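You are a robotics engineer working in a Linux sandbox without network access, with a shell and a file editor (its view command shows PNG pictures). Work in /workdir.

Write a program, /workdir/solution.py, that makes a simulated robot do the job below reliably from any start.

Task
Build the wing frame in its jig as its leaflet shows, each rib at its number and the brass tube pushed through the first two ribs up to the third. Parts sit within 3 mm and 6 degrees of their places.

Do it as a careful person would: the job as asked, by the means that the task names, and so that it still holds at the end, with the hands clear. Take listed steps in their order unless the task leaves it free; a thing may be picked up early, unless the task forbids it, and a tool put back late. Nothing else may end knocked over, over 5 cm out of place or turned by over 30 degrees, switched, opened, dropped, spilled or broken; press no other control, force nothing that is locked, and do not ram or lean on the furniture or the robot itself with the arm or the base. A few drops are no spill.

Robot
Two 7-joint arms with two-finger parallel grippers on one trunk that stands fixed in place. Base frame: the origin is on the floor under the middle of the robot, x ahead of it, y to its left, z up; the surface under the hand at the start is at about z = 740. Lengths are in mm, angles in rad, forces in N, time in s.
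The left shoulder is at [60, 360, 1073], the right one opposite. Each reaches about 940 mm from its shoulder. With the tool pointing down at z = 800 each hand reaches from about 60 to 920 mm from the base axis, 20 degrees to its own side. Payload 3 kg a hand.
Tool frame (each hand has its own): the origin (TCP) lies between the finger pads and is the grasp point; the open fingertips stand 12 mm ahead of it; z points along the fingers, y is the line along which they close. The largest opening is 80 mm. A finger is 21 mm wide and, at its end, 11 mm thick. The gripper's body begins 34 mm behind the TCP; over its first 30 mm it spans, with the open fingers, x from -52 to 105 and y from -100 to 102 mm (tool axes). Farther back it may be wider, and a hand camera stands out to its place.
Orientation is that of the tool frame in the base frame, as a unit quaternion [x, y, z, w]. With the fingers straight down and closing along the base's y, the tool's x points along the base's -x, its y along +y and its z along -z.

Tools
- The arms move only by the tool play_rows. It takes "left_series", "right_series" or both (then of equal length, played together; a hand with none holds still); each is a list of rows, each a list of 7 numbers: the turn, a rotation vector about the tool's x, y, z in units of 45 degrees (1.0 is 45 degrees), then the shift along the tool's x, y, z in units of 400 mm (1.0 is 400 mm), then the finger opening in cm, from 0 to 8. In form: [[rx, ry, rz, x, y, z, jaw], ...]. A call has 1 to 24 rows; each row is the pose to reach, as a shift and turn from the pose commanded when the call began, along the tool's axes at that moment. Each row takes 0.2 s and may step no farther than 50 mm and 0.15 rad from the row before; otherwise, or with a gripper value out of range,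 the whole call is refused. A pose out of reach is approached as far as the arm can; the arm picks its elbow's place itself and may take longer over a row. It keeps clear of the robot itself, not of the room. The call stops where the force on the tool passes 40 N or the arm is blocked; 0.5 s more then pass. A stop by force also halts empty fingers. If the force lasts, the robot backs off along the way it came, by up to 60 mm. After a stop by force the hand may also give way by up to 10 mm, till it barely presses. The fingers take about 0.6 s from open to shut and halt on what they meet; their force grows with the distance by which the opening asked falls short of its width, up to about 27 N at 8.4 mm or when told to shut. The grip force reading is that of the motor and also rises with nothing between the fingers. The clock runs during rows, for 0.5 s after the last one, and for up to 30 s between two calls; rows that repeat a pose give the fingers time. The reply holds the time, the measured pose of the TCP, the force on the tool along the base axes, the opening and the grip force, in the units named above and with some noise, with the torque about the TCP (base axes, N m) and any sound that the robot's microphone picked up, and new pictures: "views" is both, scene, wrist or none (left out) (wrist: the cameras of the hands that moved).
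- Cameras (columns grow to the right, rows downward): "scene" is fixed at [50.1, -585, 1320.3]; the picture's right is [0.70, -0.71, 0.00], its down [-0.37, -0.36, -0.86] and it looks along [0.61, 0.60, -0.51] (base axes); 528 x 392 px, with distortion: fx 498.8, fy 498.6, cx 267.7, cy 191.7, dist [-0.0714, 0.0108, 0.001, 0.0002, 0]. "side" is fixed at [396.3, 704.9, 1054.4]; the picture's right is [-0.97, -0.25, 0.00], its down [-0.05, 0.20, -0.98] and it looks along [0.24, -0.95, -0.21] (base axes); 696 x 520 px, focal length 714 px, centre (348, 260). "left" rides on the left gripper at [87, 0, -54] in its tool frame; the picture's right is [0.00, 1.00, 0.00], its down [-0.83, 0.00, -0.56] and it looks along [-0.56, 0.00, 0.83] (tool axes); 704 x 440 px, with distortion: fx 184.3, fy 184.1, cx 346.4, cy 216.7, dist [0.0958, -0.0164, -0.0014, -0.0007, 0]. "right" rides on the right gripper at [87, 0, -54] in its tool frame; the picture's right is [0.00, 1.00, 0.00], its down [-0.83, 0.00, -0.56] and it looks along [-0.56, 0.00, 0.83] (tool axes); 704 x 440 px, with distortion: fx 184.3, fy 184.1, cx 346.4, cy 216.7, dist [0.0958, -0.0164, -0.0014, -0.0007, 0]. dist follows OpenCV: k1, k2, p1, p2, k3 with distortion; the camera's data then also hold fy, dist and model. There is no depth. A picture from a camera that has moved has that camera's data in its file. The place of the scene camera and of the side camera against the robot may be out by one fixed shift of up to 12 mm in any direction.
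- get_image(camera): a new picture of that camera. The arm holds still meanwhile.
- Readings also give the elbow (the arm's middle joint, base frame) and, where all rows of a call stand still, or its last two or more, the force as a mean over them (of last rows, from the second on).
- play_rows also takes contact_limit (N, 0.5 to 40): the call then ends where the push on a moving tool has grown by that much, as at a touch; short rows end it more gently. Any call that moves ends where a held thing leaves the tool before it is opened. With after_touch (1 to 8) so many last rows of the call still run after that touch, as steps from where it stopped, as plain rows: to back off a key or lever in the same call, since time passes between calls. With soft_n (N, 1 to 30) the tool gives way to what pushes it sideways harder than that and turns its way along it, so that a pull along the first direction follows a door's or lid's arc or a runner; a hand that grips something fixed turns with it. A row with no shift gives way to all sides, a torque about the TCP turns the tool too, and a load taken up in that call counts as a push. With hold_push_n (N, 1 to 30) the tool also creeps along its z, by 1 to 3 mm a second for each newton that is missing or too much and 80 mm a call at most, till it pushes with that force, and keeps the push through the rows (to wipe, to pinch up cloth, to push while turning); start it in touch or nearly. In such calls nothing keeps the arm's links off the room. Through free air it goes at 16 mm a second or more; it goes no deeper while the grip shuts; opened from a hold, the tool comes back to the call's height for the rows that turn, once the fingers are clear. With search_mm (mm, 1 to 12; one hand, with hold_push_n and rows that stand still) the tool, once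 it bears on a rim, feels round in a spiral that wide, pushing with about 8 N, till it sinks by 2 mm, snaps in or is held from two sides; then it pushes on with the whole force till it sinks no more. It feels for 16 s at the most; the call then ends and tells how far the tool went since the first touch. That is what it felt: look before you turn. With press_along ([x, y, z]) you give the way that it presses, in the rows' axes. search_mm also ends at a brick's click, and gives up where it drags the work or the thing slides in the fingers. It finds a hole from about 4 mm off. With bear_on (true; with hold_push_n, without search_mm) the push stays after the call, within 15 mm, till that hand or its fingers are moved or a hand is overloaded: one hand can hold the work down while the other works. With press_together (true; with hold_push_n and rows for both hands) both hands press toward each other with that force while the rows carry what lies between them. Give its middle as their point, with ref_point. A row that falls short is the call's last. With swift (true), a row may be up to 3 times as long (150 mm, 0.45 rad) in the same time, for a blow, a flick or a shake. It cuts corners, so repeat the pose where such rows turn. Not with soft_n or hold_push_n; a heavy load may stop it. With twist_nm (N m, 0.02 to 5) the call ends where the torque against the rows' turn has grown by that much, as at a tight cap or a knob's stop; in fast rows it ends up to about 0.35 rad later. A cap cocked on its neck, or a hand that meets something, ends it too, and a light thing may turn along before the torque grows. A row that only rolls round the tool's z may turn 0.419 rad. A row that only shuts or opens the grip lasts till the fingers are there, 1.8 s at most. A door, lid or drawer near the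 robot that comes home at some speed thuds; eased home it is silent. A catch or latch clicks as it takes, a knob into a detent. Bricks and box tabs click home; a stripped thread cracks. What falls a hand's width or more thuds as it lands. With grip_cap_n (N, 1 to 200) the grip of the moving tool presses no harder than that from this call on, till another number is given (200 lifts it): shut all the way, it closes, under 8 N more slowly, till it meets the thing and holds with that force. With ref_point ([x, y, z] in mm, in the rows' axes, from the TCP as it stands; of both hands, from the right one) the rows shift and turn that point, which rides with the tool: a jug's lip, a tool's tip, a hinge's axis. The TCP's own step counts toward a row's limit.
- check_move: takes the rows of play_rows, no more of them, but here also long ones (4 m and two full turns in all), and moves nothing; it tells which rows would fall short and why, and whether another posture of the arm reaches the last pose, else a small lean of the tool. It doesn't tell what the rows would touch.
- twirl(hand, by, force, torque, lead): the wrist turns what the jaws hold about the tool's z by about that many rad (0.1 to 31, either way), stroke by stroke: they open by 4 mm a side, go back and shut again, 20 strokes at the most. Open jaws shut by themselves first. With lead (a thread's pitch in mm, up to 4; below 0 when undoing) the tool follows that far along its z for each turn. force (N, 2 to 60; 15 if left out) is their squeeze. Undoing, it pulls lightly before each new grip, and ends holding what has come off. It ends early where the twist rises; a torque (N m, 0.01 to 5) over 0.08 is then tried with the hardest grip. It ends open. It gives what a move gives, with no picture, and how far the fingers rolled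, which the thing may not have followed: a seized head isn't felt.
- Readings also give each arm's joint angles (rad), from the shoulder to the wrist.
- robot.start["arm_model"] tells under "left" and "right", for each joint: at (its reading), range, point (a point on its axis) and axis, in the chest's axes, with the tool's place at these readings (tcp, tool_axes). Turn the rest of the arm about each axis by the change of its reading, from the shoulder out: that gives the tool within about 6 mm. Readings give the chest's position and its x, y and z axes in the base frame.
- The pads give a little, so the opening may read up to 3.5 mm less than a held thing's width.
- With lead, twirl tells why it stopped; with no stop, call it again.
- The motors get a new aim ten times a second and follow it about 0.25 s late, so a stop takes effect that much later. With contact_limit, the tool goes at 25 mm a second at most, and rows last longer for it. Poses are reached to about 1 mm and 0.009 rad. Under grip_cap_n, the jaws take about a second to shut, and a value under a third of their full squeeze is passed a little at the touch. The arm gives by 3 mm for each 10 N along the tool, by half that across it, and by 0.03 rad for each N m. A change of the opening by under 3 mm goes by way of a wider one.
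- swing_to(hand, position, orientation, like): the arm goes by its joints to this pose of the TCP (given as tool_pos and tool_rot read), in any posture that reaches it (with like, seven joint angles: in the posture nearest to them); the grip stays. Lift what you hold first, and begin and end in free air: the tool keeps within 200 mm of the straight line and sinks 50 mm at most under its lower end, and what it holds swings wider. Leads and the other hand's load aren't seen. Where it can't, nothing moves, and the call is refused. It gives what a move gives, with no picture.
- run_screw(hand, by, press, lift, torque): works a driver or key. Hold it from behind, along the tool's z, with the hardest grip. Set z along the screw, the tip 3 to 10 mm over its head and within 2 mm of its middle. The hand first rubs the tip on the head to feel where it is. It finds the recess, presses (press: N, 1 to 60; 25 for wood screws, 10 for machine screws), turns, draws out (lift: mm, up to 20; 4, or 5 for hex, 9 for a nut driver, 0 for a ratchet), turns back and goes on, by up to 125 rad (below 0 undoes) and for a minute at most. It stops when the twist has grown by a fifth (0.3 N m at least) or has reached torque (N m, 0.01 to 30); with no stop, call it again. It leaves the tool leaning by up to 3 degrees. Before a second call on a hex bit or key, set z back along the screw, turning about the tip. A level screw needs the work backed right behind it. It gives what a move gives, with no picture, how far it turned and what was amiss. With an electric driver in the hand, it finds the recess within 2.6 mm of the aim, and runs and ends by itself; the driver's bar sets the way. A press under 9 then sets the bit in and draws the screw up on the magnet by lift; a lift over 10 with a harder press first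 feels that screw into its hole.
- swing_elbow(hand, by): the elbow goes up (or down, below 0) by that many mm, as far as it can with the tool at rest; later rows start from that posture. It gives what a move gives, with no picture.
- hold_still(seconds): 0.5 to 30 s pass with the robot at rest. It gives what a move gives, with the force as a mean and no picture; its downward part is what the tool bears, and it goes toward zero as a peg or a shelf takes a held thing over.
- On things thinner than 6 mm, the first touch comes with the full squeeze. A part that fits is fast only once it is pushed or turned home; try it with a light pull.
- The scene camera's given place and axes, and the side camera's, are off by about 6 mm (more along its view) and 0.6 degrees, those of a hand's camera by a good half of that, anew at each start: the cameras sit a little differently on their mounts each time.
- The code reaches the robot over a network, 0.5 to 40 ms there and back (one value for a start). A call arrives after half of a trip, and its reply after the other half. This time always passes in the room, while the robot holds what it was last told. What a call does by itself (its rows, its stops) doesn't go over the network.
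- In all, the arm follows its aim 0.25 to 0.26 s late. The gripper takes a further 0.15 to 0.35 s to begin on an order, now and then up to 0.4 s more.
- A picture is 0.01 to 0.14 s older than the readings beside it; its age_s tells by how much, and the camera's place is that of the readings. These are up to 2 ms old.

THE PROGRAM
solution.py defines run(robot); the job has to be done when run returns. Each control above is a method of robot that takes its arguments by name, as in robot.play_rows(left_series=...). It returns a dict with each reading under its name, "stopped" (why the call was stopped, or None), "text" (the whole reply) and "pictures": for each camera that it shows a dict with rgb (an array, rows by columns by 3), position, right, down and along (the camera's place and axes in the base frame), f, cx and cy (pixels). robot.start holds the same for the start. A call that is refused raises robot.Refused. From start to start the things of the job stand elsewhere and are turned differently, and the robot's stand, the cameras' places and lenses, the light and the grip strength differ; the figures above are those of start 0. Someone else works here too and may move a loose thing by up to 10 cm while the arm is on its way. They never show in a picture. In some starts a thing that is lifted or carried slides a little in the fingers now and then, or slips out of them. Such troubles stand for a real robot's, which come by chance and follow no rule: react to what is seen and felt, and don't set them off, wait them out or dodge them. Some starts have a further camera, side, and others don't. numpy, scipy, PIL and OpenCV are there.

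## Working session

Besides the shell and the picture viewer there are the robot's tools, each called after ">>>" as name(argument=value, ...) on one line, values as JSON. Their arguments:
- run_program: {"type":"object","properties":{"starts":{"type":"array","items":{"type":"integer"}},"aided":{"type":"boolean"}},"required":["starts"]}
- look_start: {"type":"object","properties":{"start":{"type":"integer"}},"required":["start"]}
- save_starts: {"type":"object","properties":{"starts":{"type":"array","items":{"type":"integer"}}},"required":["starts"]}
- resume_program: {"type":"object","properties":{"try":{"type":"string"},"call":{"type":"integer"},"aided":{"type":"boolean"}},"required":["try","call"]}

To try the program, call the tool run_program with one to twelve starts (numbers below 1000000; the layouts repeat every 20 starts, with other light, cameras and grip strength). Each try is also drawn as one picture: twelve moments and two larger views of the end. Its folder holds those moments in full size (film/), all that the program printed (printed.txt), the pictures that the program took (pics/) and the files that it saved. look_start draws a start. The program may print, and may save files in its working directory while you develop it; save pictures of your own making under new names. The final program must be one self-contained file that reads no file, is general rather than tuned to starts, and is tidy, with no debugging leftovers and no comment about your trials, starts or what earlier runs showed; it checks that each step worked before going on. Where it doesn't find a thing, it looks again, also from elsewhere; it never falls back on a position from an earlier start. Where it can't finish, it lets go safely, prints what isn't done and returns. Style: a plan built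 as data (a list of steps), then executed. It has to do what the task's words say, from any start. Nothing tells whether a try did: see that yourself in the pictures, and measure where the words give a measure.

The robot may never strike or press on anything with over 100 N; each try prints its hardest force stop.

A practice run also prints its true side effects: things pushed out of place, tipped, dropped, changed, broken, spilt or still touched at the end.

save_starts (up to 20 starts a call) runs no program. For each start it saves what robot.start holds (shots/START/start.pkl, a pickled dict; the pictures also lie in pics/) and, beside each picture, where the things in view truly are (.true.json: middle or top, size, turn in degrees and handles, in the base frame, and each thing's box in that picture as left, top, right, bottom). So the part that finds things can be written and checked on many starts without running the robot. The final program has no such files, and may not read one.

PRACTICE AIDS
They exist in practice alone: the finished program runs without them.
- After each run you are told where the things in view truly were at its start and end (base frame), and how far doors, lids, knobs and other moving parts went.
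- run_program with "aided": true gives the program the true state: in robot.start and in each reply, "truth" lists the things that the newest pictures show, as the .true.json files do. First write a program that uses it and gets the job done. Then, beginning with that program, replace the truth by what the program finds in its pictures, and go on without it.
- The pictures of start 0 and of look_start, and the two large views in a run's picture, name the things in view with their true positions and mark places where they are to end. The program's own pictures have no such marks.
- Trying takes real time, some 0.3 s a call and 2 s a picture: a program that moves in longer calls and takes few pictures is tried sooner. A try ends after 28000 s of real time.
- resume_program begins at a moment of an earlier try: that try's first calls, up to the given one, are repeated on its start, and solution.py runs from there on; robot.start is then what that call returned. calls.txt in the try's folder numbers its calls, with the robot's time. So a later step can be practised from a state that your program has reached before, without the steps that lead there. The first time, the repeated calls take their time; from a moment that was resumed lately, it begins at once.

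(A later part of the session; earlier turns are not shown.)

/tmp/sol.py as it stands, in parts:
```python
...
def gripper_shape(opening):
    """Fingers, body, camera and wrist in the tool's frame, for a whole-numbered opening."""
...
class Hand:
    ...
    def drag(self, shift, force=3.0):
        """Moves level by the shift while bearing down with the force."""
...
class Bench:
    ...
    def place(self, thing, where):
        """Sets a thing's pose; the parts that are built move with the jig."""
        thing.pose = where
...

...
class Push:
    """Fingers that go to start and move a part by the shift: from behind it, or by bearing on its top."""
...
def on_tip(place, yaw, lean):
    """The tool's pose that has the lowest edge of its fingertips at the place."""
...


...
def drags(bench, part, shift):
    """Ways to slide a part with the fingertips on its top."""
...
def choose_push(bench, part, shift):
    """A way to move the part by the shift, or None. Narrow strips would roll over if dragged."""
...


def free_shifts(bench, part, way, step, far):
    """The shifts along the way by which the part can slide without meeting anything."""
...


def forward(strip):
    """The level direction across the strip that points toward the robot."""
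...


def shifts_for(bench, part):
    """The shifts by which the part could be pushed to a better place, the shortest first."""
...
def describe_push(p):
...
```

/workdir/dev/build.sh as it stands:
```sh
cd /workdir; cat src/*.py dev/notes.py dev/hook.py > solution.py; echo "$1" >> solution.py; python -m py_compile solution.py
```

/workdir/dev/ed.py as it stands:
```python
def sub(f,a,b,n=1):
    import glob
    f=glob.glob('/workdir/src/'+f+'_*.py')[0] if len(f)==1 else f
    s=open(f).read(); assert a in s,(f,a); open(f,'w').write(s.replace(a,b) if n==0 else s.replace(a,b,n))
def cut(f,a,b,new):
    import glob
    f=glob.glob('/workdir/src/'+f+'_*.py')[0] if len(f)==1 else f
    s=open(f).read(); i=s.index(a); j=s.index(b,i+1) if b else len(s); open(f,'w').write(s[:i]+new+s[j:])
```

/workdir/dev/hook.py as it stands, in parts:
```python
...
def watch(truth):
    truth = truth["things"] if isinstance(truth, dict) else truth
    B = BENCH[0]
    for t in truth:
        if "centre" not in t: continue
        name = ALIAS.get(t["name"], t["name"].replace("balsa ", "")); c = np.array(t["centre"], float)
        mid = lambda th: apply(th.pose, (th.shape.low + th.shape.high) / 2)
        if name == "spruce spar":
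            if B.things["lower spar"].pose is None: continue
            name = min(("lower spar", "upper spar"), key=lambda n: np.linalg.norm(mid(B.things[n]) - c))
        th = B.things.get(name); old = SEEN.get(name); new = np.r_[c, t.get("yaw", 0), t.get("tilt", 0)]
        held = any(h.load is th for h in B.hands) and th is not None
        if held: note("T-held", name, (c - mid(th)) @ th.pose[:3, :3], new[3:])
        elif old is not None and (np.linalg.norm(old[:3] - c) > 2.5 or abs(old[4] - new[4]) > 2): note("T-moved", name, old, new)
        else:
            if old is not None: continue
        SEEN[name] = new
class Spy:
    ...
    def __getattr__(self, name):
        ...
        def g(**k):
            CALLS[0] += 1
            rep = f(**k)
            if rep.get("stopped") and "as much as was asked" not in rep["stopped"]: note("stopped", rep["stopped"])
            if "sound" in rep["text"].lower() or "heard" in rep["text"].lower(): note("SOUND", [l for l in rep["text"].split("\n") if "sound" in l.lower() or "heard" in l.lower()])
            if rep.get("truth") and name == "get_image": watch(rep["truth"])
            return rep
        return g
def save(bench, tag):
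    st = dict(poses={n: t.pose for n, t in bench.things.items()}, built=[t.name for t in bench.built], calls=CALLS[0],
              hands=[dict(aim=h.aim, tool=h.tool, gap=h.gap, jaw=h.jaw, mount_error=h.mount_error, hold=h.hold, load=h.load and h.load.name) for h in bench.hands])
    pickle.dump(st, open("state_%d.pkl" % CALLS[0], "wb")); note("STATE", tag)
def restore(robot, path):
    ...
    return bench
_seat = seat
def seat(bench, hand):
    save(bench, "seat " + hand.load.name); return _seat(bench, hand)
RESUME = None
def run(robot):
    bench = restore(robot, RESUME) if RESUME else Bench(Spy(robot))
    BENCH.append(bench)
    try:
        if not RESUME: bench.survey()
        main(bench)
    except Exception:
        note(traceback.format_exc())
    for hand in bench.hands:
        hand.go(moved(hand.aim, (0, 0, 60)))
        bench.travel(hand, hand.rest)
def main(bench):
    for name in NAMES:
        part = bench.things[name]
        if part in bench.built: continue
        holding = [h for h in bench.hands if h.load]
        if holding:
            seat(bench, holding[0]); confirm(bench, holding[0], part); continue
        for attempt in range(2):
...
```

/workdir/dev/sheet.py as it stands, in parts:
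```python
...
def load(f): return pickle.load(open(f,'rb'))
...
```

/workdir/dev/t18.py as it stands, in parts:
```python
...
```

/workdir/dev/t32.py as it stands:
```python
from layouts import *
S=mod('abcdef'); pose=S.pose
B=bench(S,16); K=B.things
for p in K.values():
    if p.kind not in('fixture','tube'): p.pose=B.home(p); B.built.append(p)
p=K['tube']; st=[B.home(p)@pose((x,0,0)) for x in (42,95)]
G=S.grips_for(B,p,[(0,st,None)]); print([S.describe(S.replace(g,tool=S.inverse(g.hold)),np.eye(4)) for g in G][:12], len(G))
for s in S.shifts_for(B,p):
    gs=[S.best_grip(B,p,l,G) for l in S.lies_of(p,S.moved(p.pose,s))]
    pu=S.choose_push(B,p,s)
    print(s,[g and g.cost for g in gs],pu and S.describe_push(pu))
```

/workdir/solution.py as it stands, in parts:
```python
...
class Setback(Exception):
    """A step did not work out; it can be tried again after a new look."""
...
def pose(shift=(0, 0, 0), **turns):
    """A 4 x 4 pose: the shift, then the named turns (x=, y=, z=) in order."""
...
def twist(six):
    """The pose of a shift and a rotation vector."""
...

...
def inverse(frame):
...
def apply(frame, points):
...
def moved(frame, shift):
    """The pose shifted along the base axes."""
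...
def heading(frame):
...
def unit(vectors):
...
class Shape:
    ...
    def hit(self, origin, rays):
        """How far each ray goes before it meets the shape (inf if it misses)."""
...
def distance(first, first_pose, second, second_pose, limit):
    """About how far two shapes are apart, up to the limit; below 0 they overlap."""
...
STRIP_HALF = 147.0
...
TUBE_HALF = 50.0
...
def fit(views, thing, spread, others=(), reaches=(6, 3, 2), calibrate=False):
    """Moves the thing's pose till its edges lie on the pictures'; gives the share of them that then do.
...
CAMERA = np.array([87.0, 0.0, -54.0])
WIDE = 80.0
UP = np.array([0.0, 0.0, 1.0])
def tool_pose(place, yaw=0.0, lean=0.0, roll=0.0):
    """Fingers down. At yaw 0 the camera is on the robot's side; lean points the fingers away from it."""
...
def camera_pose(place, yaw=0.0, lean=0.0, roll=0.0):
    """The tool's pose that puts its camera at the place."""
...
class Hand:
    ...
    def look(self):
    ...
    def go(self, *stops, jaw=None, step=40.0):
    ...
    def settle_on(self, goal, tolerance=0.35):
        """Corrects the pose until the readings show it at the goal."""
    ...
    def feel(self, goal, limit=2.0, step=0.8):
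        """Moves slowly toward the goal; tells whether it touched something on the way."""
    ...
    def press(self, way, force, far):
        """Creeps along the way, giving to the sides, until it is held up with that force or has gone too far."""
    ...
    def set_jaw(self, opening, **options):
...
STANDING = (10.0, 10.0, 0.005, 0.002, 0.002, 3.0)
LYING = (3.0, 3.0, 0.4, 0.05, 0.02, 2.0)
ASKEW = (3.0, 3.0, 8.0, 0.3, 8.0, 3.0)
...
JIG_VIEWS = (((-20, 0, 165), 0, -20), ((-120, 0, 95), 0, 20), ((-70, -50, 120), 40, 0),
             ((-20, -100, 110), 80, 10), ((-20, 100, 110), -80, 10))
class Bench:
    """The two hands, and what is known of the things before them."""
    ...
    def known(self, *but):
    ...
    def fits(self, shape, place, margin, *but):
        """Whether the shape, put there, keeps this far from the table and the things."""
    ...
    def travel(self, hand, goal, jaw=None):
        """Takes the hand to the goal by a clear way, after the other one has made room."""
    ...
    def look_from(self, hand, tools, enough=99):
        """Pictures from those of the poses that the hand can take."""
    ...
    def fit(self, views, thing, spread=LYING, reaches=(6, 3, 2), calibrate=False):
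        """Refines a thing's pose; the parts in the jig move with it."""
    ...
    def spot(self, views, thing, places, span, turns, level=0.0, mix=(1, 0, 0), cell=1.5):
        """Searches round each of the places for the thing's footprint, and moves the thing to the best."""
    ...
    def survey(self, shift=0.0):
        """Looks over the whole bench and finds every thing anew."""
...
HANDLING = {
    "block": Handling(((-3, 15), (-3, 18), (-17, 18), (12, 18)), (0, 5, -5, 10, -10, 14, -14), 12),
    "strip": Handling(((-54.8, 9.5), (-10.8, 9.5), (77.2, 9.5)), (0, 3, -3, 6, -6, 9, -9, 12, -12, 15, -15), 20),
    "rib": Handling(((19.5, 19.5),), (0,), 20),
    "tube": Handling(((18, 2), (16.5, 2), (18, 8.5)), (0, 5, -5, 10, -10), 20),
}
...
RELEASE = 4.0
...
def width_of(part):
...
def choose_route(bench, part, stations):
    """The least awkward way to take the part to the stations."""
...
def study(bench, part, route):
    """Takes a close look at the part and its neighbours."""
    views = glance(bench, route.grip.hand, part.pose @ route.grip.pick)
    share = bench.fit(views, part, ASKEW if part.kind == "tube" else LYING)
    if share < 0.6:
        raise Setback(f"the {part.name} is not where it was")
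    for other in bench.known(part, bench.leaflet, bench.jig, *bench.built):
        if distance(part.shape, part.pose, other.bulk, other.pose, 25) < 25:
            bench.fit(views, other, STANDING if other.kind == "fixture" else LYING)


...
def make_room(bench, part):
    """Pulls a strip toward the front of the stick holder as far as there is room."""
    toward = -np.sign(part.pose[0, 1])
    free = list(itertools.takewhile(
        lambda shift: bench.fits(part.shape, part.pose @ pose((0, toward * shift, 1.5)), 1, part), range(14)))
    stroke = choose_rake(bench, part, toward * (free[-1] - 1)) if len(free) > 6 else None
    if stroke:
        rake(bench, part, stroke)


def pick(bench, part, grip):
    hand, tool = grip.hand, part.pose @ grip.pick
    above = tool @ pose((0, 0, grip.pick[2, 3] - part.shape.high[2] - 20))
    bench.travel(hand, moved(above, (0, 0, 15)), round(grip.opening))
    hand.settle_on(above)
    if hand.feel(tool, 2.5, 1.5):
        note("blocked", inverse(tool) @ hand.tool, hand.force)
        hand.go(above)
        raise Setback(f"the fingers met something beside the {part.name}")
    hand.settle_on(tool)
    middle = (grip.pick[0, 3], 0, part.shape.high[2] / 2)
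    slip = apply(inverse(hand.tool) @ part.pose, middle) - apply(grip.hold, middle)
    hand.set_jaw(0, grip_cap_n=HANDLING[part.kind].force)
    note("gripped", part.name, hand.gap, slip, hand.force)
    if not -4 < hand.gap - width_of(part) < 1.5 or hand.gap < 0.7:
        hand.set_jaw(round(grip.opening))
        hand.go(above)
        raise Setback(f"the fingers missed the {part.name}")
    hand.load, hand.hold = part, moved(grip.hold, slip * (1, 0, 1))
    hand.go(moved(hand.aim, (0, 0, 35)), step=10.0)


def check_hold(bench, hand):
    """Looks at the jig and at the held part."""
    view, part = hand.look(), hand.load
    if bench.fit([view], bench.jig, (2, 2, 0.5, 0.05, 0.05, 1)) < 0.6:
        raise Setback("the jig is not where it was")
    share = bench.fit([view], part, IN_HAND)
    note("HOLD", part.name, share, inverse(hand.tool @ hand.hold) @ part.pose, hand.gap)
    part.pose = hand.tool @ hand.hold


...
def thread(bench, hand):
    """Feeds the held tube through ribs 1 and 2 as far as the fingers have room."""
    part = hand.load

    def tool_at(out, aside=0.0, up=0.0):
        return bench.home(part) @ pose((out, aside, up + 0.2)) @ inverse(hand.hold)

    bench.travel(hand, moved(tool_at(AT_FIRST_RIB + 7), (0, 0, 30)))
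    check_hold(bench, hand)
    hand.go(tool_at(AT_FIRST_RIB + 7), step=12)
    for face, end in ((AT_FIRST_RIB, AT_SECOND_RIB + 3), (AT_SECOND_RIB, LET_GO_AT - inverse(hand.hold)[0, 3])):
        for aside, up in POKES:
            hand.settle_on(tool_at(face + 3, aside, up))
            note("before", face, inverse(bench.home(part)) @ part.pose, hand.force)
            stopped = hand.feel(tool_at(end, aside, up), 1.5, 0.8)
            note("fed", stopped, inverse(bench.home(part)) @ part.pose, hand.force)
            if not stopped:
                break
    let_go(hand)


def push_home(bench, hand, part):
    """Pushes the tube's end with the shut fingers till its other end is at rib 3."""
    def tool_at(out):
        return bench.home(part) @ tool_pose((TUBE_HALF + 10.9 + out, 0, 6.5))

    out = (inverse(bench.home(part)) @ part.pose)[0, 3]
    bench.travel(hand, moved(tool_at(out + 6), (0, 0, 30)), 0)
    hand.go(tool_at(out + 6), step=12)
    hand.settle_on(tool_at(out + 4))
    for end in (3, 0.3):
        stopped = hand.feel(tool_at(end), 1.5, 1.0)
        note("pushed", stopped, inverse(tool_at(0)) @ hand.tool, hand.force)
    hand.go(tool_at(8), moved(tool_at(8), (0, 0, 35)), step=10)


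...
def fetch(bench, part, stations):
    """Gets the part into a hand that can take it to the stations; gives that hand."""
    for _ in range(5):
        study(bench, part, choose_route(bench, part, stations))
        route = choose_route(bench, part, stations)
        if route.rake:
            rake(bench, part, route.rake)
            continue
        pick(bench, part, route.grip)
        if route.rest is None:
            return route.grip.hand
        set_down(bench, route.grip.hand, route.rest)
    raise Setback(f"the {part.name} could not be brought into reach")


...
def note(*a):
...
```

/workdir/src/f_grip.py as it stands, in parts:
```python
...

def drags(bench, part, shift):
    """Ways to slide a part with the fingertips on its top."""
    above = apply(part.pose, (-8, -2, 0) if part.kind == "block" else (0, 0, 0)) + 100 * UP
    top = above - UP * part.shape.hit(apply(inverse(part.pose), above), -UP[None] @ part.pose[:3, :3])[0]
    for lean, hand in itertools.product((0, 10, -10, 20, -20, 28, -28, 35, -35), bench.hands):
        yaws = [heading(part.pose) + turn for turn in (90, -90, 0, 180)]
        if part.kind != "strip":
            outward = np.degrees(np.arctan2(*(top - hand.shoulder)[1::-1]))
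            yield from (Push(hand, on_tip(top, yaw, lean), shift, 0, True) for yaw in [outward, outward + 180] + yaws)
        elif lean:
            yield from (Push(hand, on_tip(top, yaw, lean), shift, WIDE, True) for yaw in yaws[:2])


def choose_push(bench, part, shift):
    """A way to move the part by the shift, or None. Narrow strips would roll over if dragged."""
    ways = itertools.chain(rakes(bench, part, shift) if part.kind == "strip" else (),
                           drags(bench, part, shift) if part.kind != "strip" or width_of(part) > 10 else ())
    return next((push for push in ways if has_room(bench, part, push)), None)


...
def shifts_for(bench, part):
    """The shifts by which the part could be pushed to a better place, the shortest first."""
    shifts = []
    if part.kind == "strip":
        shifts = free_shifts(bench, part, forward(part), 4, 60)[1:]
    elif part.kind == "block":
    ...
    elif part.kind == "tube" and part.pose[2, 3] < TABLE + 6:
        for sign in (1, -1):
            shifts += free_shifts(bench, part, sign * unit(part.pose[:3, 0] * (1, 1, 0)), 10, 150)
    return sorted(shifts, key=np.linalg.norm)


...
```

```bash
cd /workdir/dev; python - <<'E'
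from ed import *
cut('f','def drags','def choose_push','''def drags(bench, part, shift):
    """Ways to slide a part with the fingertips on its top."""
    above = apply(part.pose, (-8, -2, 0) if part.kind == "block" else (0, 0, 0)) + 100 * UP
    top = above - UP * part.shape.hit(apply(inverse(part.pose), above), -UP[None] @ part.pose[:3, :3])[0]
    for lean, hand in itertools.product((0, 10, -10, 20, -20, 28, -28, 35, -35), bench.hands):
        outward = np.degrees(np.arctan2(*(top - hand.shoulder)[1::-1]))
        across, along = (heading(part.pose) + np.array(turns) for turns in ((90, -90), (0, 180)))
        if part.kind == "block":
            yield from (Push(hand, on_tip(top, yaw, lean), shift, 0, True) for yaw in (outward, outward + 180, *across, *along))
        elif part.kind == "strip" and lean:
            yield from (Push(hand, on_tip(top, yaw, lean), shift, WIDE, True) for yaw in across)
        elif part.kind == "tube" and not lean:
            yield from (Push(hand, on_tip(top, yaw, 0) @ pose((aside, 0, 0)), shift, 0, True)
                        for aside in (0, 4, -4) for yaw in across)


''')
E
cat > ../src/g_steps.py <<'E'


# ---------------------------------------------------------------- handling the parts

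NUDGED = (2.0, 2.0, 0.5, 0.05, 0.05, 1.0)
IN_HAND = (4.0, 0.3, 4.0, 0.3, 4.0, 0.3)
IN_PLACE = (2.0, 2.0, 4.0, 1.5, 3.0, 2.0)
# Where else to try, in mm to two sides, when a part does not go in at once.
POKES = ((0, 0), (-1, 0), (1, 0), (0, 1), (0, -1), (-2, 0), (2, 0), (0, 2), (0, -2))
# How far the tube stands out beyond its place when it meets ribs 1 and 2.
AT_FIRST_RIB, AT_SECOND_RIB = 88.0, 44.0
# The fingers that feed the tube have room up to this far from the middle of its place.
LET_GO_AT = 59.5


def close_views(bench, hand, part, tool, count=3):
    """Pictures from above a pose of the tool and from both sides of it, and of a strip's ends."""
    views = bench.look_from(hand, [moved(tool @ pose((-20, aside, 0)), up * UP)
                                   for up, asides in ((70, (60, -60, 0)), (120, (-110, 110, 30, -30)))
                                   for aside in asides], count)
    if part.kind == "strip":
        for end in (-STRIP_HALF, STRIP_HALF):
            shift = apply(part.pose, (end, 0, 0)) - apply(tool, (CAMERA[0], 0, 0))
            views += bench.look_from(hand, [moved(tool, shift * (1, 1, 0) + (-back, 0, up))
                                            for back, up in ((40, 70), (80, 90), (130, 130))], 1)
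    return views


def study(bench, part, hand, tool):
    """Takes a close look at the part and its neighbours."""
    views, spread = close_views(bench, hand, part, tool), ASKEW if part.kind == "tube" else LYING
    expected = part.pose
    if bench.fit(views, part, spread) < 0.7:
        bench.spot(views, part, [expected], 12, np.arange(-12, 13, 2) if part.kind in ("block", "tube") else [0], 3)
        if part.kind == "rib" or bench.fit(views, part, spread) < 0.6:
            raise Setback(f"the {part.name} is not where it was")
    for other in bench.known(part, bench.leaflet, bench.jig, *bench.built):
        if distance(part.shape, part.pose, other.bulk, other.pose, 25) < 25:
            bench.fit(views, other, STANDING if other.kind == "fixture" else LYING)


def shove(bench, part, push):
    hand, start = push.hand, push.start
    bench.travel(hand, moved(start, 35 * UP), push.opening)
    hand.settle_on(moved(start, (7 if push.on_top else 14) * UP))
    touched = hand.feel(moved(start, -3 * push.on_top * UP), 2.0, 1.0)
    blocked = (hand.tool - start)[2, 3] > 3
    note("shove down", touched, (hand.tool - start)[:3, 3], hand.force)
    if not blocked:
        if push.on_top:
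            hand.drag(push.shift)
        else:
            if not touched:
                hand.settle_on(start)
            hand.feel(moved(hand.aim, push.shift), 6.0, 2.0)
        note("shoved", (hand.tool - start)[:3, 3], push.shift, hand.force)
        gone = (hand.tool - start)[:3, 3] * (1, 1, 0)
        part.pose = moved(part.pose, gone - 2 * unit(gone))
    hand.go(moved(hand.aim, 4 * UP), hand.aim @ pose((0, 0, -40)))
    if blocked:
        raise Setback(f"the fingers met something at the {part.name}")


def make_room(bench, strip):
    """Pulls a strip toward the front of the stick holder as far as there is room."""
    shifts = free_shifts(bench, strip, forward(strip), 1, 14) if strip.pose is not None else []
    push = choose_push(bench, strip, shifts[-2]) if len(shifts) > 5 else None
    if push:
        shove(bench, strip, push)


def pick(bench, part, grip):
    hand, tool = grip.hand, grip.tool
    above = tool @ pose((0, 0, inverse(grip.hold)[2, 3] - part.shape.high[2] - 20))
    bench.travel(hand, moved(above, 15 * UP), round(grip.opening))
    seen = replace(part)
    share = fit([hand.look()], seen, LYING, bench.known(part))
    note("last look", part.name, share, inverse(part.pose) @ seen.pose)
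    if share < 0.4 or np.linalg.norm((seen.pose - part.pose)[:3, 3]) > 4:
        raise Setback(f"the {part.name} has moved")
    hand.settle_on(above)
    if hand.feel(tool, 2.5, 1.5):
        note("blocked", inverse(tool) @ hand.tool, hand.force)
        hand.go(above)
        raise Setback(f"the fingers met something beside the {part.name}")
    hand.settle_on(tool)
    hand.set_jaw(0, grip_cap_n=HANDLING[part.kind].force)
    middle = (inverse(grip.hold)[0, 3], 0, part.shape.high[2] / 2)
    offset = apply(inverse(hand.tool) @ part.pose, middle) - apply(grip.hold, middle)
    note("gripped", part.name, hand.gap, offset, hand.force)
    if not max(0.7, width_of(part) - 4) < hand.gap < width_of(part) + 1.5:
        hand.set_jaw(round(grip.opening))
        hand.go(above)
        raise Setback(f"the fingers missed the {part.name}")
    hand.load, hand.hold, hand.origin = part, moved(grip.hold, offset * (1, 0, 1)), hand.tool
    hand.go(moved(hand.aim, 35 * UP), step=10.0)


def let_go(hand):
    part, hand.load = hand.load, None
    hand.set_jaw(width_of(part) + RELEASE)
    hand.go(moved(hand.aim, 35 * UP), step=10.0)


def lower(bench, hand, tool):
    """Brings the held part down till it touches; gives how far above the tool's pose that is."""
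    bench.travel(hand, moved(tool, 40 * UP))
    hand.settle_on(moved(tool, 24 * UP))
    hand.feel(moved(tool, -1.5 * UP), 1.5, 1.5)
    note("lowered", inverse(tool) @ hand.tool, hand.force)
    return (hand.tool - tool)[2, 3]


def fetch(bench, part, stations):
    """Gets the part into a hand that can take it to the stations; gives that hand."""
    if part.pose is None:
        raise Setback(f"the {part.name} was not found")
    for _ in range(6):
        route = choose_route(bench, part, stations)
        study(bench, part, route.grip.hand, moved(route.grip.tool, (part.pose - route.source)[:3, 3]))
        route = choose_route(bench, part, stations)
        if route.push:
            shove(bench, part, route.push)
            continue
        hand, part.pose = route.grip.hand, route.source
        pick(bench, part, route.grip)
        if route.grip.rest is None:
            return hand
        if lower(bench, hand, route.grip.rest @ inverse(hand.hold)) > 4:
            raise Setback(f"the {part.name} could not be set down")
        let_go(hand)
        part.pose = route.grip.rest
    raise Setback(f"the {part.name} could not be brought into reach")


def check_hold(bench, hand):
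    """Looks at the jig and at the held part."""
    view, part = hand.look(), hand.load
    if bench.fit([view], bench.jig, NUDGED) < 0.6:
        raise Setback("the jig is not where it was")
    share = bench.fit([view], part, IN_HAND)
    note("HOLD", part.name, share, inverse(hand.tool @ hand.hold) @ part.pose, hand.gap)
    part.pose = hand.tool @ hand.hold


def seat(bench, hand):
    """Presses the held part into its place, feeling round for it if it catches."""
    part = hand.load
    bench.travel(hand, moved(bench.home(part) @ inverse(hand.hold), 32 * UP))
    check_hold(bench, hand)
    home = bench.home(part)
    entry = next((up for up in range(8, 26) if bench.fits(part.shape, moved(home, up * UP), 3.5, part)), 26)
    for along, across in POKES:
        hand.settle_on(home @ pose((along, across, entry)) @ inverse(hand.hold))
        hand.press(-UP, 4.5, entry + 3)
        note("poke", along, across, entry, inverse(home) @ part.pose, hand.force @ home[:3, :3])
        if (part.pose - home)[2, 3] < 3.2:
            return let_go(hand)
    raise Setback(f"the {part.name} does not go into its place")


def thread(bench, hand):
    """Feeds the held tube through ribs 1 and 2 as far as the fingers have room."""
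    tube = hand.load

    def tool_at(out, first=(0, 0), second=(0, 0)):
        """The tool's pose when the tube aims this far beside and above the two holes."""
        aside, up = np.subtract(first, second) / (AT_FIRST_RIB - AT_SECOND_RIB)
        line = twist((AT_FIRST_RIB - TUBE_HALF, first[0], first[1] + 0.2, 0, -up, aside))
        return bench.home(tube) @ line @ pose((out - AT_FIRST_RIB + TUBE_HALF, 0, 0)) @ inverse(hand.hold)

    def enters(face, end, *aims):
        for _ in range(3):
            if not hand.feel(tool_at(face + 3, *aims), 3.5, 1.5):
                hand.settle_on(tool_at(face + 3, *aims))
                stopped = hand.feel(tool_at(end, *aims), 2.0, 0.6)
                note("fed", face, aims, stopped, inverse(bench.home(tube)) @ tube.pose, hand.force)
                return not stopped
            note("rubs", inverse(bench.home(tube)) @ tube.pose, hand.force)
        return False

    bench.travel(hand, moved(tool_at(AT_FIRST_RIB + 8), 30 * UP))
    check_hold(bench, hand)
    hand.go(tool_at(AT_FIRST_RIB + 8), step=12)
    last = LET_GO_AT - inverse(hand.hold)[0, 3]
    try:
        first = next((poke for poke in POKES if enters(AT_FIRST_RIB, AT_FIRST_RIB - 6, poke, poke)), None)
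        if first is None or not any(enters(AT_SECOND_RIB, last, first, np.add(first, poke)) for poke in POKES):
            raise Setback("the tube does not go through the ribs")
    except Setback:
        hand.go(moved(hand.aim, (tool_at(AT_FIRST_RIB + 8) - hand.aim)[:3, 3] * (1, 1, 0)), step=3)
        raise
    let_go(hand)


def push_home(bench, hand, tube):
    """Pushes the tube's end with the shut fingers till its other end is at rib 3."""
    def tool_at(out):
        return bench.home(tube) @ tool_pose((TUBE_HALF + 10.9 + out, 0, 6.5))

    out = (inverse(bench.home(tube)) @ tube.pose)[0, 3]
    bench.travel(hand, moved(tool_at(out + 9), 30 * UP), 0)
    hand.go(tool_at(out + 9), step=12)
    hand.settle_on(tool_at(out + 7))
    for end, limit in ((3, 3.0), (0.3, 1.5)):
        stopped = hand.feel(tool_at(end), limit, 1.0)
        note("pushed", stopped, inverse(tool_at(0)) @ hand.tool, hand.force)
    out = -(inverse(tool_at(0)) @ hand.tool)[0, 3]
    tube.pose = bench.home(tube) @ pose((out, 0, 0))
    hand.go(tool_at(out + 8), moved(tool_at(out + 8), 35 * UP), step=10)


def is_in_place(bench, views, part):
    """Measures where the part is; it is in place if its ends are near enough to theirs."""
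    share = bench.fit(views, part, IN_PLACE)
    off = inverse(bench.home(part)) @ part.pose
    ends = np.array([(part.shape.low[0], 0, 0), (part.shape.high[0], 0, 0)])
    miss = np.abs(apply(off, ends) - ends).max(0)
    note("PLACED", part.name, share, off, miss)
    return share > 0.6 and np.all(miss < (3.5, 2.5, 2.5))


def confirm(bench, hand, part):
    views = close_views(bench, hand, part, moved(hand.aim, -42 * UP), 2)
    bench.fit(views, bench.jig, NUDGED)
    if not is_in_place(bench, views, part):
        raise Setback(f"the {part.name} is not in its place")
    bench.built.append(part)
    part.pose = bench.home(part)
E
cat > ../src/h_plan.py <<'E'


# ---------------------------------------------------------------- the plan

def look_around(bench):
    if not bench.calibrated:
        bench.survey()


def lay(bench, name, aside=None):
    """Lays a part in its place in the jig, after pulling the strip aside that would be in its way."""
    part = bench.things[name]
    if aside:
        make_room(bench, bench.things[aside])
    hand = fetch(bench, part, [bench.home(part)])
    seat(bench, hand)
    confirm(bench, hand, part)


def join(bench, name):
    tube = bench.things[name]
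    hand = fetch(bench, tube, [bench.home(tube) @ pose((out, 0, 0)) for out in (AT_SECOND_RIB - 2, AT_FIRST_RIB + 8)])
    thread(bench, hand)
    push_home(bench, hand, tube)
    confirm(bench, hand, tube)


def inspect(bench):
    """Looks over the finished frame from three sides."""
    views = []
    for y in (130, 20, -90):
        views += bench.look_from(bench.hands[0], [bench.jig.pose @ pose((0, y, 0)) @ camera_pose(*view) for view in JIG_VIEWS[1:4]])
    bench.fit(views, bench.jig, NUDGED)
    amiss = [part.name for part in bench.built if not is_in_place(bench, views, part)]
    if amiss:
        raise Setback("not in place: " + ", ".join(amiss))


@dataclass(frozen=True)
class Step:
    words: str
    action: object
    arguments: tuple = ()


PLAN = [
    Step("find the jig and the parts", look_around),
    Step("set the tip block on its pins", lay, ("tip block",)),
    Step("lay the lower spar", lay, ("lower spar",)),
    Step("lay the leading edge", lay, ("leading edge",)),
    Step("lay the trailing edge", lay, ("trailing edge", "upper spar")),
    *(Step(f"stand rib {number} at its number", lay, (f"rib {number}",)) for number in range(1, 8)),
    Step("lay the upper spar", lay, ("upper spar",)),
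    Step("push the tube through ribs 1 and 2 up to rib 3", join, ("tube",)),
    Step("check the whole frame", inspect),
]
TRIES = 4


def empty_hands(bench):
    """Puts whatever the hands still hold back where it came from."""
    for hand in bench.hands:
        if hand.load:
            hand.set_jaw(0)
            if hand.gap > 1:
                lower(bench, hand, hand.origin)
                let_go(hand)
            hand.load = None


def carry_out(bench, step):
    """Tries the step, and again after a fresh look at everything; tells whether it worked."""
    for attempt in range(TRIES):
        try:
            if attempt:
                empty_hands(bench)
                bench.survey()
            note("STEP", step.words, attempt)
            step.action(bench, *step.arguments)
            return True
        except Exception as trouble:
            note("SETBACK", trouble, "" if isinstance(trouble, Setback) else traceback.format_exc())
            print(f"{step.words}: {trouble}")
    return False


def stand_clear(bench):
    """Lets go and takes both hands away from the work."""
    for action in (empty_hands, *(functools.partial(Bench.travel, hand=hand, goal=hand.rest) for hand in bench.hands)):
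        try:
            action(bench)
        except Exception as trouble:
            print(f"standing clear: {trouble}")


def run(robot):
    bench = Bench(robot)
    undone = list(itertools.dropwhile(lambda step: carry_out(bench, step), PLAN))
    stand_clear(bench)
    print("Not done: " + "; ".join(step.words for step in undone) if undone else "The wing frame is built.")
E
python - <<'E'
from ed import *
cut('/workdir/dev/hook.py','_seat = seat',None,'''_seat = seat
def seat(bench, hand):
    save(bench, "seat " + hand.load.name); return _seat(bench, hand)
_carry_out = carry_out
def carry_out(bench, step):
    if step.arguments and bench.things[step.arguments[0]] in bench.built: return True
    if bench.calibrated: save(bench, step.words)
    return _carry_out(bench, step)
RESUME = None; main = None
def run(robot):
    bench = restore(robot, RESUME) if RESUME else Bench(Spy(robot))
    BENCH.append(bench)
    if main:
        try:
            if not RESUME: bench.survey()
            main(bench)
        except Exception: note(traceback.format_exc())
        return
    undone = list(itertools.dropwhile(lambda step: carry_out(bench, step), PLAN))
    stand_clear(bench)
    note("UNDONE", [s.words for s in undone]); print("UNDONE", len(undone))
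''')
sub('/workdir/dev/hook.py','hold=h.hold,','hold=h.hold, origin=h.origin,')
sub('/workdir/dev/hook.py','''            if B.things["lower spar"].pose is None: continue''','''            if B.things["lower spar"].pose is None or B.things["upper spar"].pose is None: continue''')
sub('/workdir/dev/hook.py','''            if rep.get("truth") and name == "get_image": watch(rep["truth"])''','''            if rep.get("truth") and name == "get_image":
                try: watch(rep["truth"])
                except Exception as e: note("watch failed", e)''')
E
W='tub' python t18.py 16 1; cd ..; sh dev/build.sh ''; python -m pyflakes solution.py 2>/dev/null | head
```

```text
16 3s FAIL tube
1 2s tube 34 Lf x18 z9.0 o20 c15 drag:L y-179 by(-2 130) | tube 14 Lf x18 z9.0 o20 c15 
```

```bash
cd /workdir/dev; cat >> t32.py <<'E'
s=S.shifts_for(B,p)[-3]
for pu in S.drags(B,p,s):
    if pu.hand.side=='left': continue
    r=[]
    for sh in np.linspace(0,1,6):
        T=S.moved(pu.start,s*sh); d={t.name:S.distance(S.gripper_shape(0),T,t.bulk,t.pose,5) for t in B.known(p)}; k=min(d,key=d.get); r.append('%s %.1f'%(k,d[k]))
    print(S.describe_push(pu),pu.start[:3,3],r)
E
python t32.py | tail -6
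```

```text
drag:R y176 l0 by(-8 -120) [ 755. -282.  760.] ['stick holder 1.5', 'stick holder 2.3', 'stick holder 4.1', 'jig 3.2', 'jig 1.6', 'jig 0.3']
drag:R y-4 l0 by(-8 -120) [ 755. -282.  760.] ['stick holder 1.5', 'stick holder 2.3', 'stick holder 4.1', 'jig 3.2', 'jig 1.6', 'jig 0.3']
drag:R y176 l0 by(-8 -120) [ 758.99 -282.28  760.  ] ['stick holder 0.8', 'stick holder 2.0', 'stick holder 1.0', 'stick holder 2.0', 'jig 5.0', 'jig 4.3']
drag:R y-4 l0 by(-8 -120) [ 751.01 -281.72  760.  ] ['jig 4.3', 'jig 2.6', 'jig 0.9', 'jig -0.7', 'jig -2.4', 'jig -3.7']
drag:R y176 l0 by(-8 -120) [ 751.01 -281.72  760.  ] ['jig 4.3', 'jig 2.6', 'jig 0.9', 'jig -0.7', 'jig -2.4', 'jig -3.7']
drag:R y-4 l0 by(-8 -120) [ 758.99 -282.28  760.  ] ['stick holder 0.8', 'stick holder 2.0', 'stick holder 1.0', 'stick holder 2.0', 'jig 5.0', 'jig 4.3']
```

```bash
cd /workdir/dev; python - <<'E'
from ed import *
sub('f','for aside in (0, 4, -4) for yaw','for aside in (0, 2, -2, 4, -4) for yaw')
sub('f','''        for sign in (1, -1):
            shifts += free_shifts(bench, part, sign * unit(part.pose[:3, 0] * (1, 1, 0)), 10, 150)''','''        for angle in (0, 180, 3, -3, 177, -177):
            shifts += free_shifts(bench, part, pose(z=heading(part.pose) + angle)[:3, 0], 10, 150)''')
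E
W='tub' python t18.py 16 1; cd ..; sh dev/build.sh ''
```

```text
16 6s tube 30 R x18 z9.0 o20 c11 drag:R y176 by(-2 -130) | tube 10 R x18 z9.0 o20 c11 
1 7s tube 34 Lf x18 z9.0 o13 c20 drag:L y1 by(2 70) | tube 19 Lf x18 z9.0 o13 c20 
```

>>> run_program(starts=[20,21,28,32,33,36], aided=true)

```text
start 20: the program ran to its end; ended at 1208 s after 755 calls; force stops 0; side effects: none; picture: runs/025_start20/film.png
truly, at the start (base frame, mm): wing jig middle [575.0, -191.0, 763.0], turned -83.0 degrees; first rib middle [638.0, 95.0, 762.0], turned -6.0 degrees; second rib middle [733.0, 83.0, 762.0], turned -6.0 degrees; third rib middle [574.0, 97.0, 762.0], turned -6.0 degrees; fourth rib middle [669.0, 86.0, 762.0], turned -6.0 degrees; fifth rib middle [542.0, 96.0, 762.0], turned -6.0 degrees; sixth rib middle [701.0, 78.0, 762.0], turned -6.0 degrees; seventh rib middle [605.0, 86.0, 762.0], turned -6.0 degrees; spruce spar middle [750.0, -170.0, 761.0], turned -90.0 degrees; spruce spar middle [773.0, -170.0, 761.0], turned -90.0 degrees; balsa leading edge middle [796.0, -170.0, 763.0], turned -90.0 degrees; balsa trailing edge middle [823.0, -170.0, 761.0], turned -90.0 degrees; brass joiner tube middle [727.0, -170.0, 762.0], turned -90.0 degrees; balsa tip block middle [796.0, 156.0, 750.0], turned 8.0 degrees; brass nose weight middle [530.0, -470.0, 752.0], turned -90.0 degrees; yellow flight battery middle [605.0, -470.0, 752.0], turned -86.0 degrees
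truly, at the end (base frame, mm): wing jig middle [575.0, -191.0, 763.0], turned -83.0 degrees; first rib middle [552.0, -33.0, 778.0], turned -83.0 degrees; second rib middle [555.0, -76.0, 778.0], turned -83.0 degrees; third rib middle [559.0, -120.0, 778.0], turned -83.0 degrees; fourth rib middle [562.0, -164.0, 778.0], turned -83.0 degrees; fifth rib middle [565.0, -208.0, 778.0], turned -83.0 degrees; sixth rib middle [701.0, 79.0, 762.0], turned -6.0 degrees; seventh rib middle [606.0, 86.0, 762.0], turned -6.0 degrees; spruce spar middle [741.0, -169.0, 761.0], turned -90.0 degrees; spruce spar middle [539.0, -178.0, 771.0], turned -83.0 degrees; balsa leading edge middle [505.0, -182.0, 772.0], turned -81.0 degrees; balsa trailing edge middle [624.0, -168.0, 770.0], turned -91.0 degrees; brass joiner tube middle [727.0, -170.0, 762.0], turned -90.0 degrees; balsa tip block middle [579.0, -337.0, 777.0], turned -83.0 degrees; brown mailer right outer wall middle [425.0, 470.0, 741.0], turned to -0.0 degrees (shut 90.0, open 0.0); brown mailer right wall top middle [425.0, 438.0, 741.0], turned to -0.0 degrees (shut 90.0, open 0.0)
truly, parts that move: brown mailer right outer wall turns from 90 (shut) to 0 (open) degrees: -0 at the start, -0 to -0 on the way, -0 at the end; brown mailer right wall top turns from 90 (shut) to 0 (open) degrees: -0 at the start, -0 to -0 on the way, -0 at the end; brown mailer right inner wall turns from 90 (shut) to 0 (open) degrees: -0 at the start, -0 to -0 on the way, -0 at the end
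stand rib 5 at its number: the rib 5 does not go into its place
stand rib 5 at its number: the rib 5 is not in its place
stand rib 5 at its number: the rib 5 was not found
stand rib 5 at its number: the rib 5 was not found
UNDONE 6

start 21: the program ran to its end; ended at 862 s after 490 calls; force stops 0; side effects: none; picture: runs/025_start21/film.png
truly, at the start (base frame, mm): wing jig middle [639.0, -70.0, 763.0], turned -90.0 degrees; first rib middle [638.0, 231.0, 762.0], turned -8.0 degrees; second rib middle [733.0, 215.0, 762.0], turned -8.0 degrees; third rib middle [574.0, 236.0, 762.0], turned -8.0 degrees; fourth rib middle [669.0, 220.0, 762.0], turned -8.0 degrees; fifth rib middle [542.0, 237.0, 762.0], turned -8.0 degrees; sixth rib middle [700.0, 212.0, 762.0], turned -8.0 degrees; seventh rib middle [605.0, 224.0, 762.0], turned -8.0 degrees; spruce spar middle [800.0, -70.0, 761.0], turned -90.0 degrees; spruce spar middle [823.0, -70.0, 761.0], turned -90.0 degrees; balsa leading edge middle [846.0, -70.0, 763.0], turned -90.0 degrees; balsa trailing edge middle [873.0, -70.0, 761.0], turned -90.0 degrees; brass joiner tube middle [755.0, -15.0, 744.0], turned 91.0 degrees; balsa tip block middle [823.0, 250.0, 750.0], turned 17.0 degrees; brass nose weight middle [580.0, -370.0, 752.0], turned -90.0 degrees; rib holder middle [636.0, 216.0, 749.0], turned -8.0 degrees
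truly, at the end (base frame, mm): wing jig middle [639.0, -70.0, 763.0], turned -90.0 degrees; first rib middle [638.0, 231.0, 762.0], turned -8.0 degrees; second rib middle [733.0, 215.0, 762.0], turned -8.0 degrees; third rib middle [574.0, 236.0, 762.0], turned -8.0 degrees; fourth rib middle [669.0, 220.0, 762.0], turned -8.0 degrees; fifth rib middle [542.0, 237.0, 762.0], turned -8.0 degrees; sixth rib middle [700.0, 212.0, 762.0], turned -8.0 degrees; seventh rib middle [605.0, 224.0, 762.0], turned -8.0 degrees; spruce spar middle [768.0, -73.0, 761.0], turned -91.0 degrees; spruce spar middle [605.0, -52.0, 770.0], turned -90.0 degrees; balsa leading edge middle [571.0, -53.0, 773.0], turned -88.0 degrees; balsa trailing edge middle [848.0, -74.0, 761.0], turned -90.0 degrees; brass joiner tube middle [739.0, -16.0, 744.0], turned 90.0 degrees; balsa tip block middle [614.0, -217.0, 802.0], turned -108.0 degrees; brown mailer right inner wall middle [475.0, 506.0, 741.0], turned to -0.0 degrees (shut 90.0, open 0.0); brown mailer right wall top middle [475.0, 538.0, 741.0], turned to -0.0 degrees (shut 90.0, open 0.0)
truly, parts that move: brown mailer right inner wall turns from 90 (shut) to 0 (open) degrees: -0 at the start, -0 to -0 on the way, -0 at the end; brown mailer right wall top turns from 90 (shut) to 0 (open) degrees: -0 at the start, -0 to -0 on the way, -0 at the end
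lay the leading edge: the fingers met something beside the leading edge
lay the leading edge: the leading edge is not in its place
lay the trailing edge: the trailing edge is not where it was
lay the trailing edge: the trailing edge was not found
lay the trailing edge: the trailing edge was not found
lay the trailing edge: the trailing edge was not found
UNDONE 11

start 28: the program ran to its end; ended at 1489 s after 965 calls; force stops 0; side effects: none; picture: runs/025_start28/film.png
truly, at the start (base frame, mm): wing jig middle [589.0, -120.0, 763.0], turned -90.0 degrees; first rib middle [614.0, 204.0, 762.0], turned 4.0 degrees; second rib middle [710.0, 208.0, 762.0], turned 4.0 degrees; third rib middle [551.0, 196.0, 762.0], turned 4.0 degrees; fourth rib middle [647.0, 200.0, 762.0], turned 4.0 degrees; fifth rib middle [519.0, 189.0, 762.0], turned 4.0 degrees; sixth rib middle [679.0, 198.0, 762.0], turned 4.0 degrees; seventh rib middle [583.0, 190.0, 762.0], turned 4.0 degrees; spruce spar middle [741.0, -101.0, 761.0], turned -90.0 degrees; spruce spar middle [764.0, -101.0, 761.0], turned -90.0 degrees; balsa leading edge middle [787.0, -101.0, 763.0], turned -90.0 degrees; balsa trailing edge middle [814.0, -101.0, 761.0], turned -90.0 degrees; brass joiner tube middle [718.0, -80.0, 760.0], turned 87.0 degrees; balsa tip block middle [793.0, 183.0, 750.0], turned 3.0 degrees; rib holder middle [615.0, 189.0, 749.0], turned 4.0 degrees; yellow flight battery middle [605.0, -420.0, 752.0], turned -86.0 degrees
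truly, at the end (base frame, mm): wing jig middle [589.0, -120.0, 763.0], turned -90.0 degrees; first rib middle [585.0, 40.0, 777.0], turned -90.0 degrees; second rib middle [583.0, -4.0, 777.0], turned -90.0 degrees; third rib middle [582.0, -48.0, 777.0], turned -90.0 degrees; fourth rib middle [580.0, -92.0, 777.0], turned -90.0 degrees; fifth rib middle [578.0, -136.0, 777.0], turned -90.0 degrees; sixth rib middle [576.0, -180.0, 777.0], turned -90.0 degrees; seventh rib middle [574.0, -224.0, 777.0], turned -90.0 degrees; spruce spar middle [556.0, -104.0, 784.0], turned -90.0 degrees; spruce spar middle [555.0, -103.0, 770.0], turned -90.0 degrees; balsa leading edge middle [520.0, -104.0, 772.0], turned -87.0 degrees; balsa trailing edge middle [641.0, -103.0, 770.0], turned -98.0 degrees; brass joiner tube middle [577.0, 4.0, 775.0], turned 90.0 degrees; balsa tip block middle [575.0, -266.0, 777.0], turned -90.0 degrees; brown mailer right inner wall middle [425.0, 456.0, 741.0], turned to -0.0 degrees (shut 90.0, open 0.0); brown mailer right wall top middle [425.0, 488.0, 741.0], turned to -0.0 degrees (shut 90.0, open 0.0)
truly, parts that move: brown mailer right inner wall turns from 90 (shut) to 0 (open) degrees: -0 at the start, -0 to -0 on the way, -0 at the end; brown mailer right wall top turns from 90 (shut) to 0 (open) degrees: -0 at the start, -0 to -0 on the way, -0 at the end
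set the tip block on its pins: the left hand fell short: out of reach
push the tube through ribs 1 and 2 up to rib 3: the right hand fell short: stopped in row 3 (right hand): the held thing left the tool; the commanded pose is now the measured one
UNDONE 0

start 32: the program ran to its end; ended at 305 s after 116 calls; force stops 0; side effects: none; picture: runs/025_start32/film.png
truly, at the start (base frame, mm): wing jig middle [639.0, -220.0, 763.0], turned -90.0 degrees; first rib middle [673.0, 96.0, 762.0], turned -16.0 degrees; second rib middle [765.0, 68.0, 762.0], turned -16.0 degrees; third rib middle [611.0, 109.0, 762.0], turned -16.0 degrees; fourth rib middle [703.0, 81.0, 762.0], turned -16.0 degrees; fifth rib middle [579.0, 114.0, 762.0], turned -16.0 degrees; sixth rib middle [732.0, 69.0, 762.0], turned -16.0 degrees; seventh rib middle [639.0, 93.0, 762.0], turned -16.0 degrees; spruce spar middle [788.0, -202.0, 761.0], turned -92.0 degrees; spruce spar middle [811.0, -203.0, 761.0], turned -92.0 degrees; balsa leading edge middle [834.0, -204.0, 763.0], turned -92.0 degrees; balsa trailing edge middle [861.0, -204.0, 761.0], turned -92.0 degrees; brass joiner tube middle [765.0, -202.0, 762.0], turned -92.0 degrees; balsa tip block middle [852.0, 85.0, 750.0], turned -3.0 degrees; brass nose weight middle [580.0, -520.0, 752.0], turned -90.0 degrees; yellow flight battery middle [655.0, -520.0, 752.0], turned -86.0 degrees
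truly, at the end (base frame, mm): wing jig middle [639.0, -220.0, 763.0], turned -90.0 degrees; first rib middle [673.0, 96.0, 762.0], turned -16.0 degrees; second rib middle [765.0, 68.0, 762.0], turned -16.0 degrees; third rib middle [611.0, 109.0, 762.0], turned -16.0 degrees; fourth rib middle [703.0, 81.0, 762.0], turned -16.0 degrees; fifth rib middle [579.0, 114.0, 762.0], turned -16.0 degrees; sixth rib middle [732.0, 69.0, 762.0], turned -16.0 degrees; seventh rib middle [639.0, 93.0, 762.0], turned -16.0 degrees; spruce spar middle [788.0, -202.0, 761.0], turned -92.0 degrees; spruce spar middle [811.0, -203.0, 761.0], turned -92.0 degrees; balsa leading edge middle [834.0, -204.0, 763.0], turned -92.0 degrees; balsa trailing edge middle [861.0, -204.0, 761.0], turned -92.0 degrees; brass joiner tube middle [765.0, -202.0, 762.0], turned -92.0 degrees; balsa tip block middle [852.0, 85.0, 750.0], turned -3.0 degrees; brown mailer right front ear middle [396.0, 430.0, 741.0], turned to -0.0 degrees (shut 90.0, open 0.0); brown mailer right outer wall middle [475.0, 420.0, 741.0], turned to -0.0 degrees (shut 90.0, open 0.0)
truly, parts that move: brown mailer right front ear turns from 90 (shut) to 0 (open) degrees: -0 at the start, -0 to -0 on the way, -0 at the end; brown mailer right outer wall turns from 90 (shut) to 0 (open) degrees: -0 at the start, -0 to -0 on the way, -0 at the end
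set the tip block on its pins: 'float' object has no attribute 'astype'
set the tip block on its pins: 'float' object has no attribute 'astype'
set the tip block on its pins: 'float' object has no attribute 'astype'
set the tip block on its pins: 'float' object has no attribute 'astype'
UNDONE 14

start 33: the program ran to its end; ended at 1257 s after 801 calls; force stops 0; side effects: none; picture: runs/025_start33/film.png
truly, at the start (base frame, mm): wing jig middle [589.0, -170.0, 763.0], turned -90.0 degrees; first rib middle [620.0, 157.0, 762.0], turned 0.0 degrees; second rib middle [716.0, 155.0, 762.0], turned 0.0 degrees; third rib middle [556.0, 152.0, 762.0], turned 0.0 degrees; fourth rib middle [652.0, 151.0, 762.0], turned 0.0 degrees; fifth rib middle [524.0, 148.0, 762.0], turned 0.0 degrees; sixth rib middle [684.0, 147.0, 762.0], turned 0.0 degrees; seventh rib middle [588.0, 144.0, 762.0], turned 0.0 degrees; spruce spar middle [750.0, -170.0, 761.0], turned -90.0 degrees; spruce spar middle [773.0, -170.0, 761.0], turned -90.0 degrees; balsa leading edge middle [796.0, -170.0, 763.0], turned -90.0 degrees; balsa trailing edge middle [823.0, -170.0, 761.0], turned -90.0 degrees; brass joiner tube middle [714.0, -96.0, 754.0], turned -104.0 degrees; balsa tip block middle [770.0, 46.0, 750.0], turned -5.0 degrees; rib holder middle [620.0, 142.0, 749.0], turned 0.0 degrees; blue spares carton middle [560.0, 367.0, 748.0], turned -84.0 degrees
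truly, at the end (base frame, mm): wing jig middle [589.0, -170.0, 763.0], turned -90.0 degrees; first rib middle [585.0, -10.0, 777.0], turned -90.0 degrees; second rib middle [583.0, -54.0, 777.0], turned -90.0 degrees; third rib middle [581.0, -98.0, 777.0], turned -90.0 degrees; fourth rib middle [579.0, -142.0, 777.0], turned -90.0 degrees; fifth rib middle [577.0, -186.0, 777.0], turned -90.0 degrees; sixth rib middle [576.0, -230.0, 777.0], turned -90.0 degrees; seventh rib middle [574.0, -274.0, 777.0], turned -90.0 degrees; spruce spar middle [556.0, -152.0, 787.0], turned -90.0 degrees; spruce spar middle [555.0, -153.0, 770.0], turned -90.0 degrees; balsa leading edge middle [520.0, -153.0, 772.0], turned -87.0 degrees; balsa trailing edge middle [640.0, -154.0, 770.0], turned -98.0 degrees; brass joiner tube middle [714.0, -96.0, 754.0], turned -104.0 degrees; balsa tip block middle [575.0, -316.0, 777.0], turned -90.0 degrees; brown mailer right outer wall middle [425.0, 470.0, 741.0], turned to -0.0 degrees (shut 90.0, open 0.0); brown mailer right wall top middle [425.0, 438.0, 741.0], turned to -0.0 degrees (shut 90.0, open 0.0)
truly, parts that move: brown mailer right outer wall turns from 90 (shut) to 0 (open) degrees: -0 at the start, -0 to -0 on the way, -0 at the end; brown mailer right wall top turns from 90 (shut) to 0 (open) degrees: -0 at the start, -0 to -0 on the way, -0 at the end; brown mailer right inner wall turns from 90 (shut) to 0 (open) degrees: -0 at the start, -0 to -0 on the way, -0 at the end
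lay the upper spar: the upper spar is not in its place
lay the upper spar: the upper spar is not where it was
lay the upper spar: the upper spar is not where it was
lay the upper spar: the right hand fell short: out of reach
UNDONE 3

start 36: the program ran to its end; ended at 1764 s after 1199 calls; force stops 0; side effects: none; picture: runs/025_start36/film.png
truly, at the start (base frame, mm): wing jig middle [639.0, -220.0, 763.0], turned -90.0 degrees; first rib middle [675.0, 54.0, 762.0], turned -1.0 degrees; second rib middle [771.0, 51.0, 762.0], turned -1.0 degrees; third rib middle [611.0, 51.0, 762.0], turned -1.0 degrees; fourth rib middle [707.0, 47.0, 762.0], turned -1.0 degrees; fifth rib middle [579.0, 47.0, 762.0], turned -1.0 degrees; sixth rib middle [739.0, 43.0, 762.0], turned -1.0 degrees; seventh rib middle [643.0, 42.0, 762.0], turned -1.0 degrees; spruce spar middle [800.0, -220.0, 761.0], turned -90.0 degrees; spruce spar middle [823.0, -220.0, 761.0], turned -90.0 degrees; balsa leading edge middle [846.0, -220.0, 763.0], turned -90.0 degrees; balsa trailing edge middle [873.0, -220.0, 761.0], turned -90.0 degrees; brass joiner tube middle [755.0, -282.0, 744.0], turned 86.0 degrees; balsa tip block middle [842.0, 1.0, 750.0], turned -10.0 degrees; brass nose weight middle [580.0, -520.0, 752.0], turned -90.0 degrees; yellow flight battery middle [655.0, -520.0, 752.0], turned -86.0 degrees
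truly, at the end (base frame, mm): wing jig middle [639.0, -219.0, 763.0], turned -90.0 degrees; first rib middle [637.0, -59.0, 777.0], turned -90.0 degrees; second rib middle [634.0, -103.0, 777.0], turned -90.0 degrees; third rib middle [632.0, -147.0, 777.0], turned -90.0 degrees; fourth rib middle [630.0, -191.0, 777.0], turned -90.0 degrees; fifth rib middle [627.0, -235.0, 777.0], turned -90.0 degrees; sixth rib middle [625.0, -279.0, 777.0], turned -90.0 degrees; seventh rib middle [623.0, -323.0, 777.0], turned -90.0 degrees; spruce spar middle [793.0, -219.0, 761.0], turned -90.0 degrees; spruce spar middle [605.0, -201.0, 770.0], turned -90.0 degrees; balsa leading edge middle [571.0, -202.0, 772.0], turned -88.0 degrees; balsa trailing edge middle [691.0, -201.0, 779.0], turned -98.0 degrees; brass joiner tube middle [755.0, -282.0, 744.0], turned 86.0 degrees; balsa tip block middle [624.0, -357.0, 785.0], turned -77.0 degrees; brown mailer right front ear middle [396.0, 430.0, 741.0], turned to -0.0 degrees (shut 90.0, open 0.0); brown mailer right outer wall middle [475.0, 420.0, 741.0], turned to -0.0 degrees (shut 90.0, open 0.0)
truly, parts that move: brown mailer right front ear turns from 90 (shut) to 0 (open) degrees: -0 at the start, -0 to -0 on the way, -0 at the end; brown mailer right outer wall turns from 90 (shut) to 0 (open) degrees: -0 at the start, -0 to -0 on the way, -0 at the end; brown mailer right inner wall turns from 90 (shut) to 0 (open) degrees: -0 at the start, -0 to -0 on the way, -0 at the end; brown mailer right wall top turns from 90 (shut) to 0 (open) degrees: -0 at the start, -0 to -0 on the way, -0 at the end
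lay the trailing edge: the trailing edge is not in its place
lay the upper spar: the upper spar does not go into its place
lay the upper spar: the upper spar does not go into its place
lay the upper spar: the upper spar does not go into its place
lay the upper spar: the right hand fell short: out of reach
UNDONE 3
```

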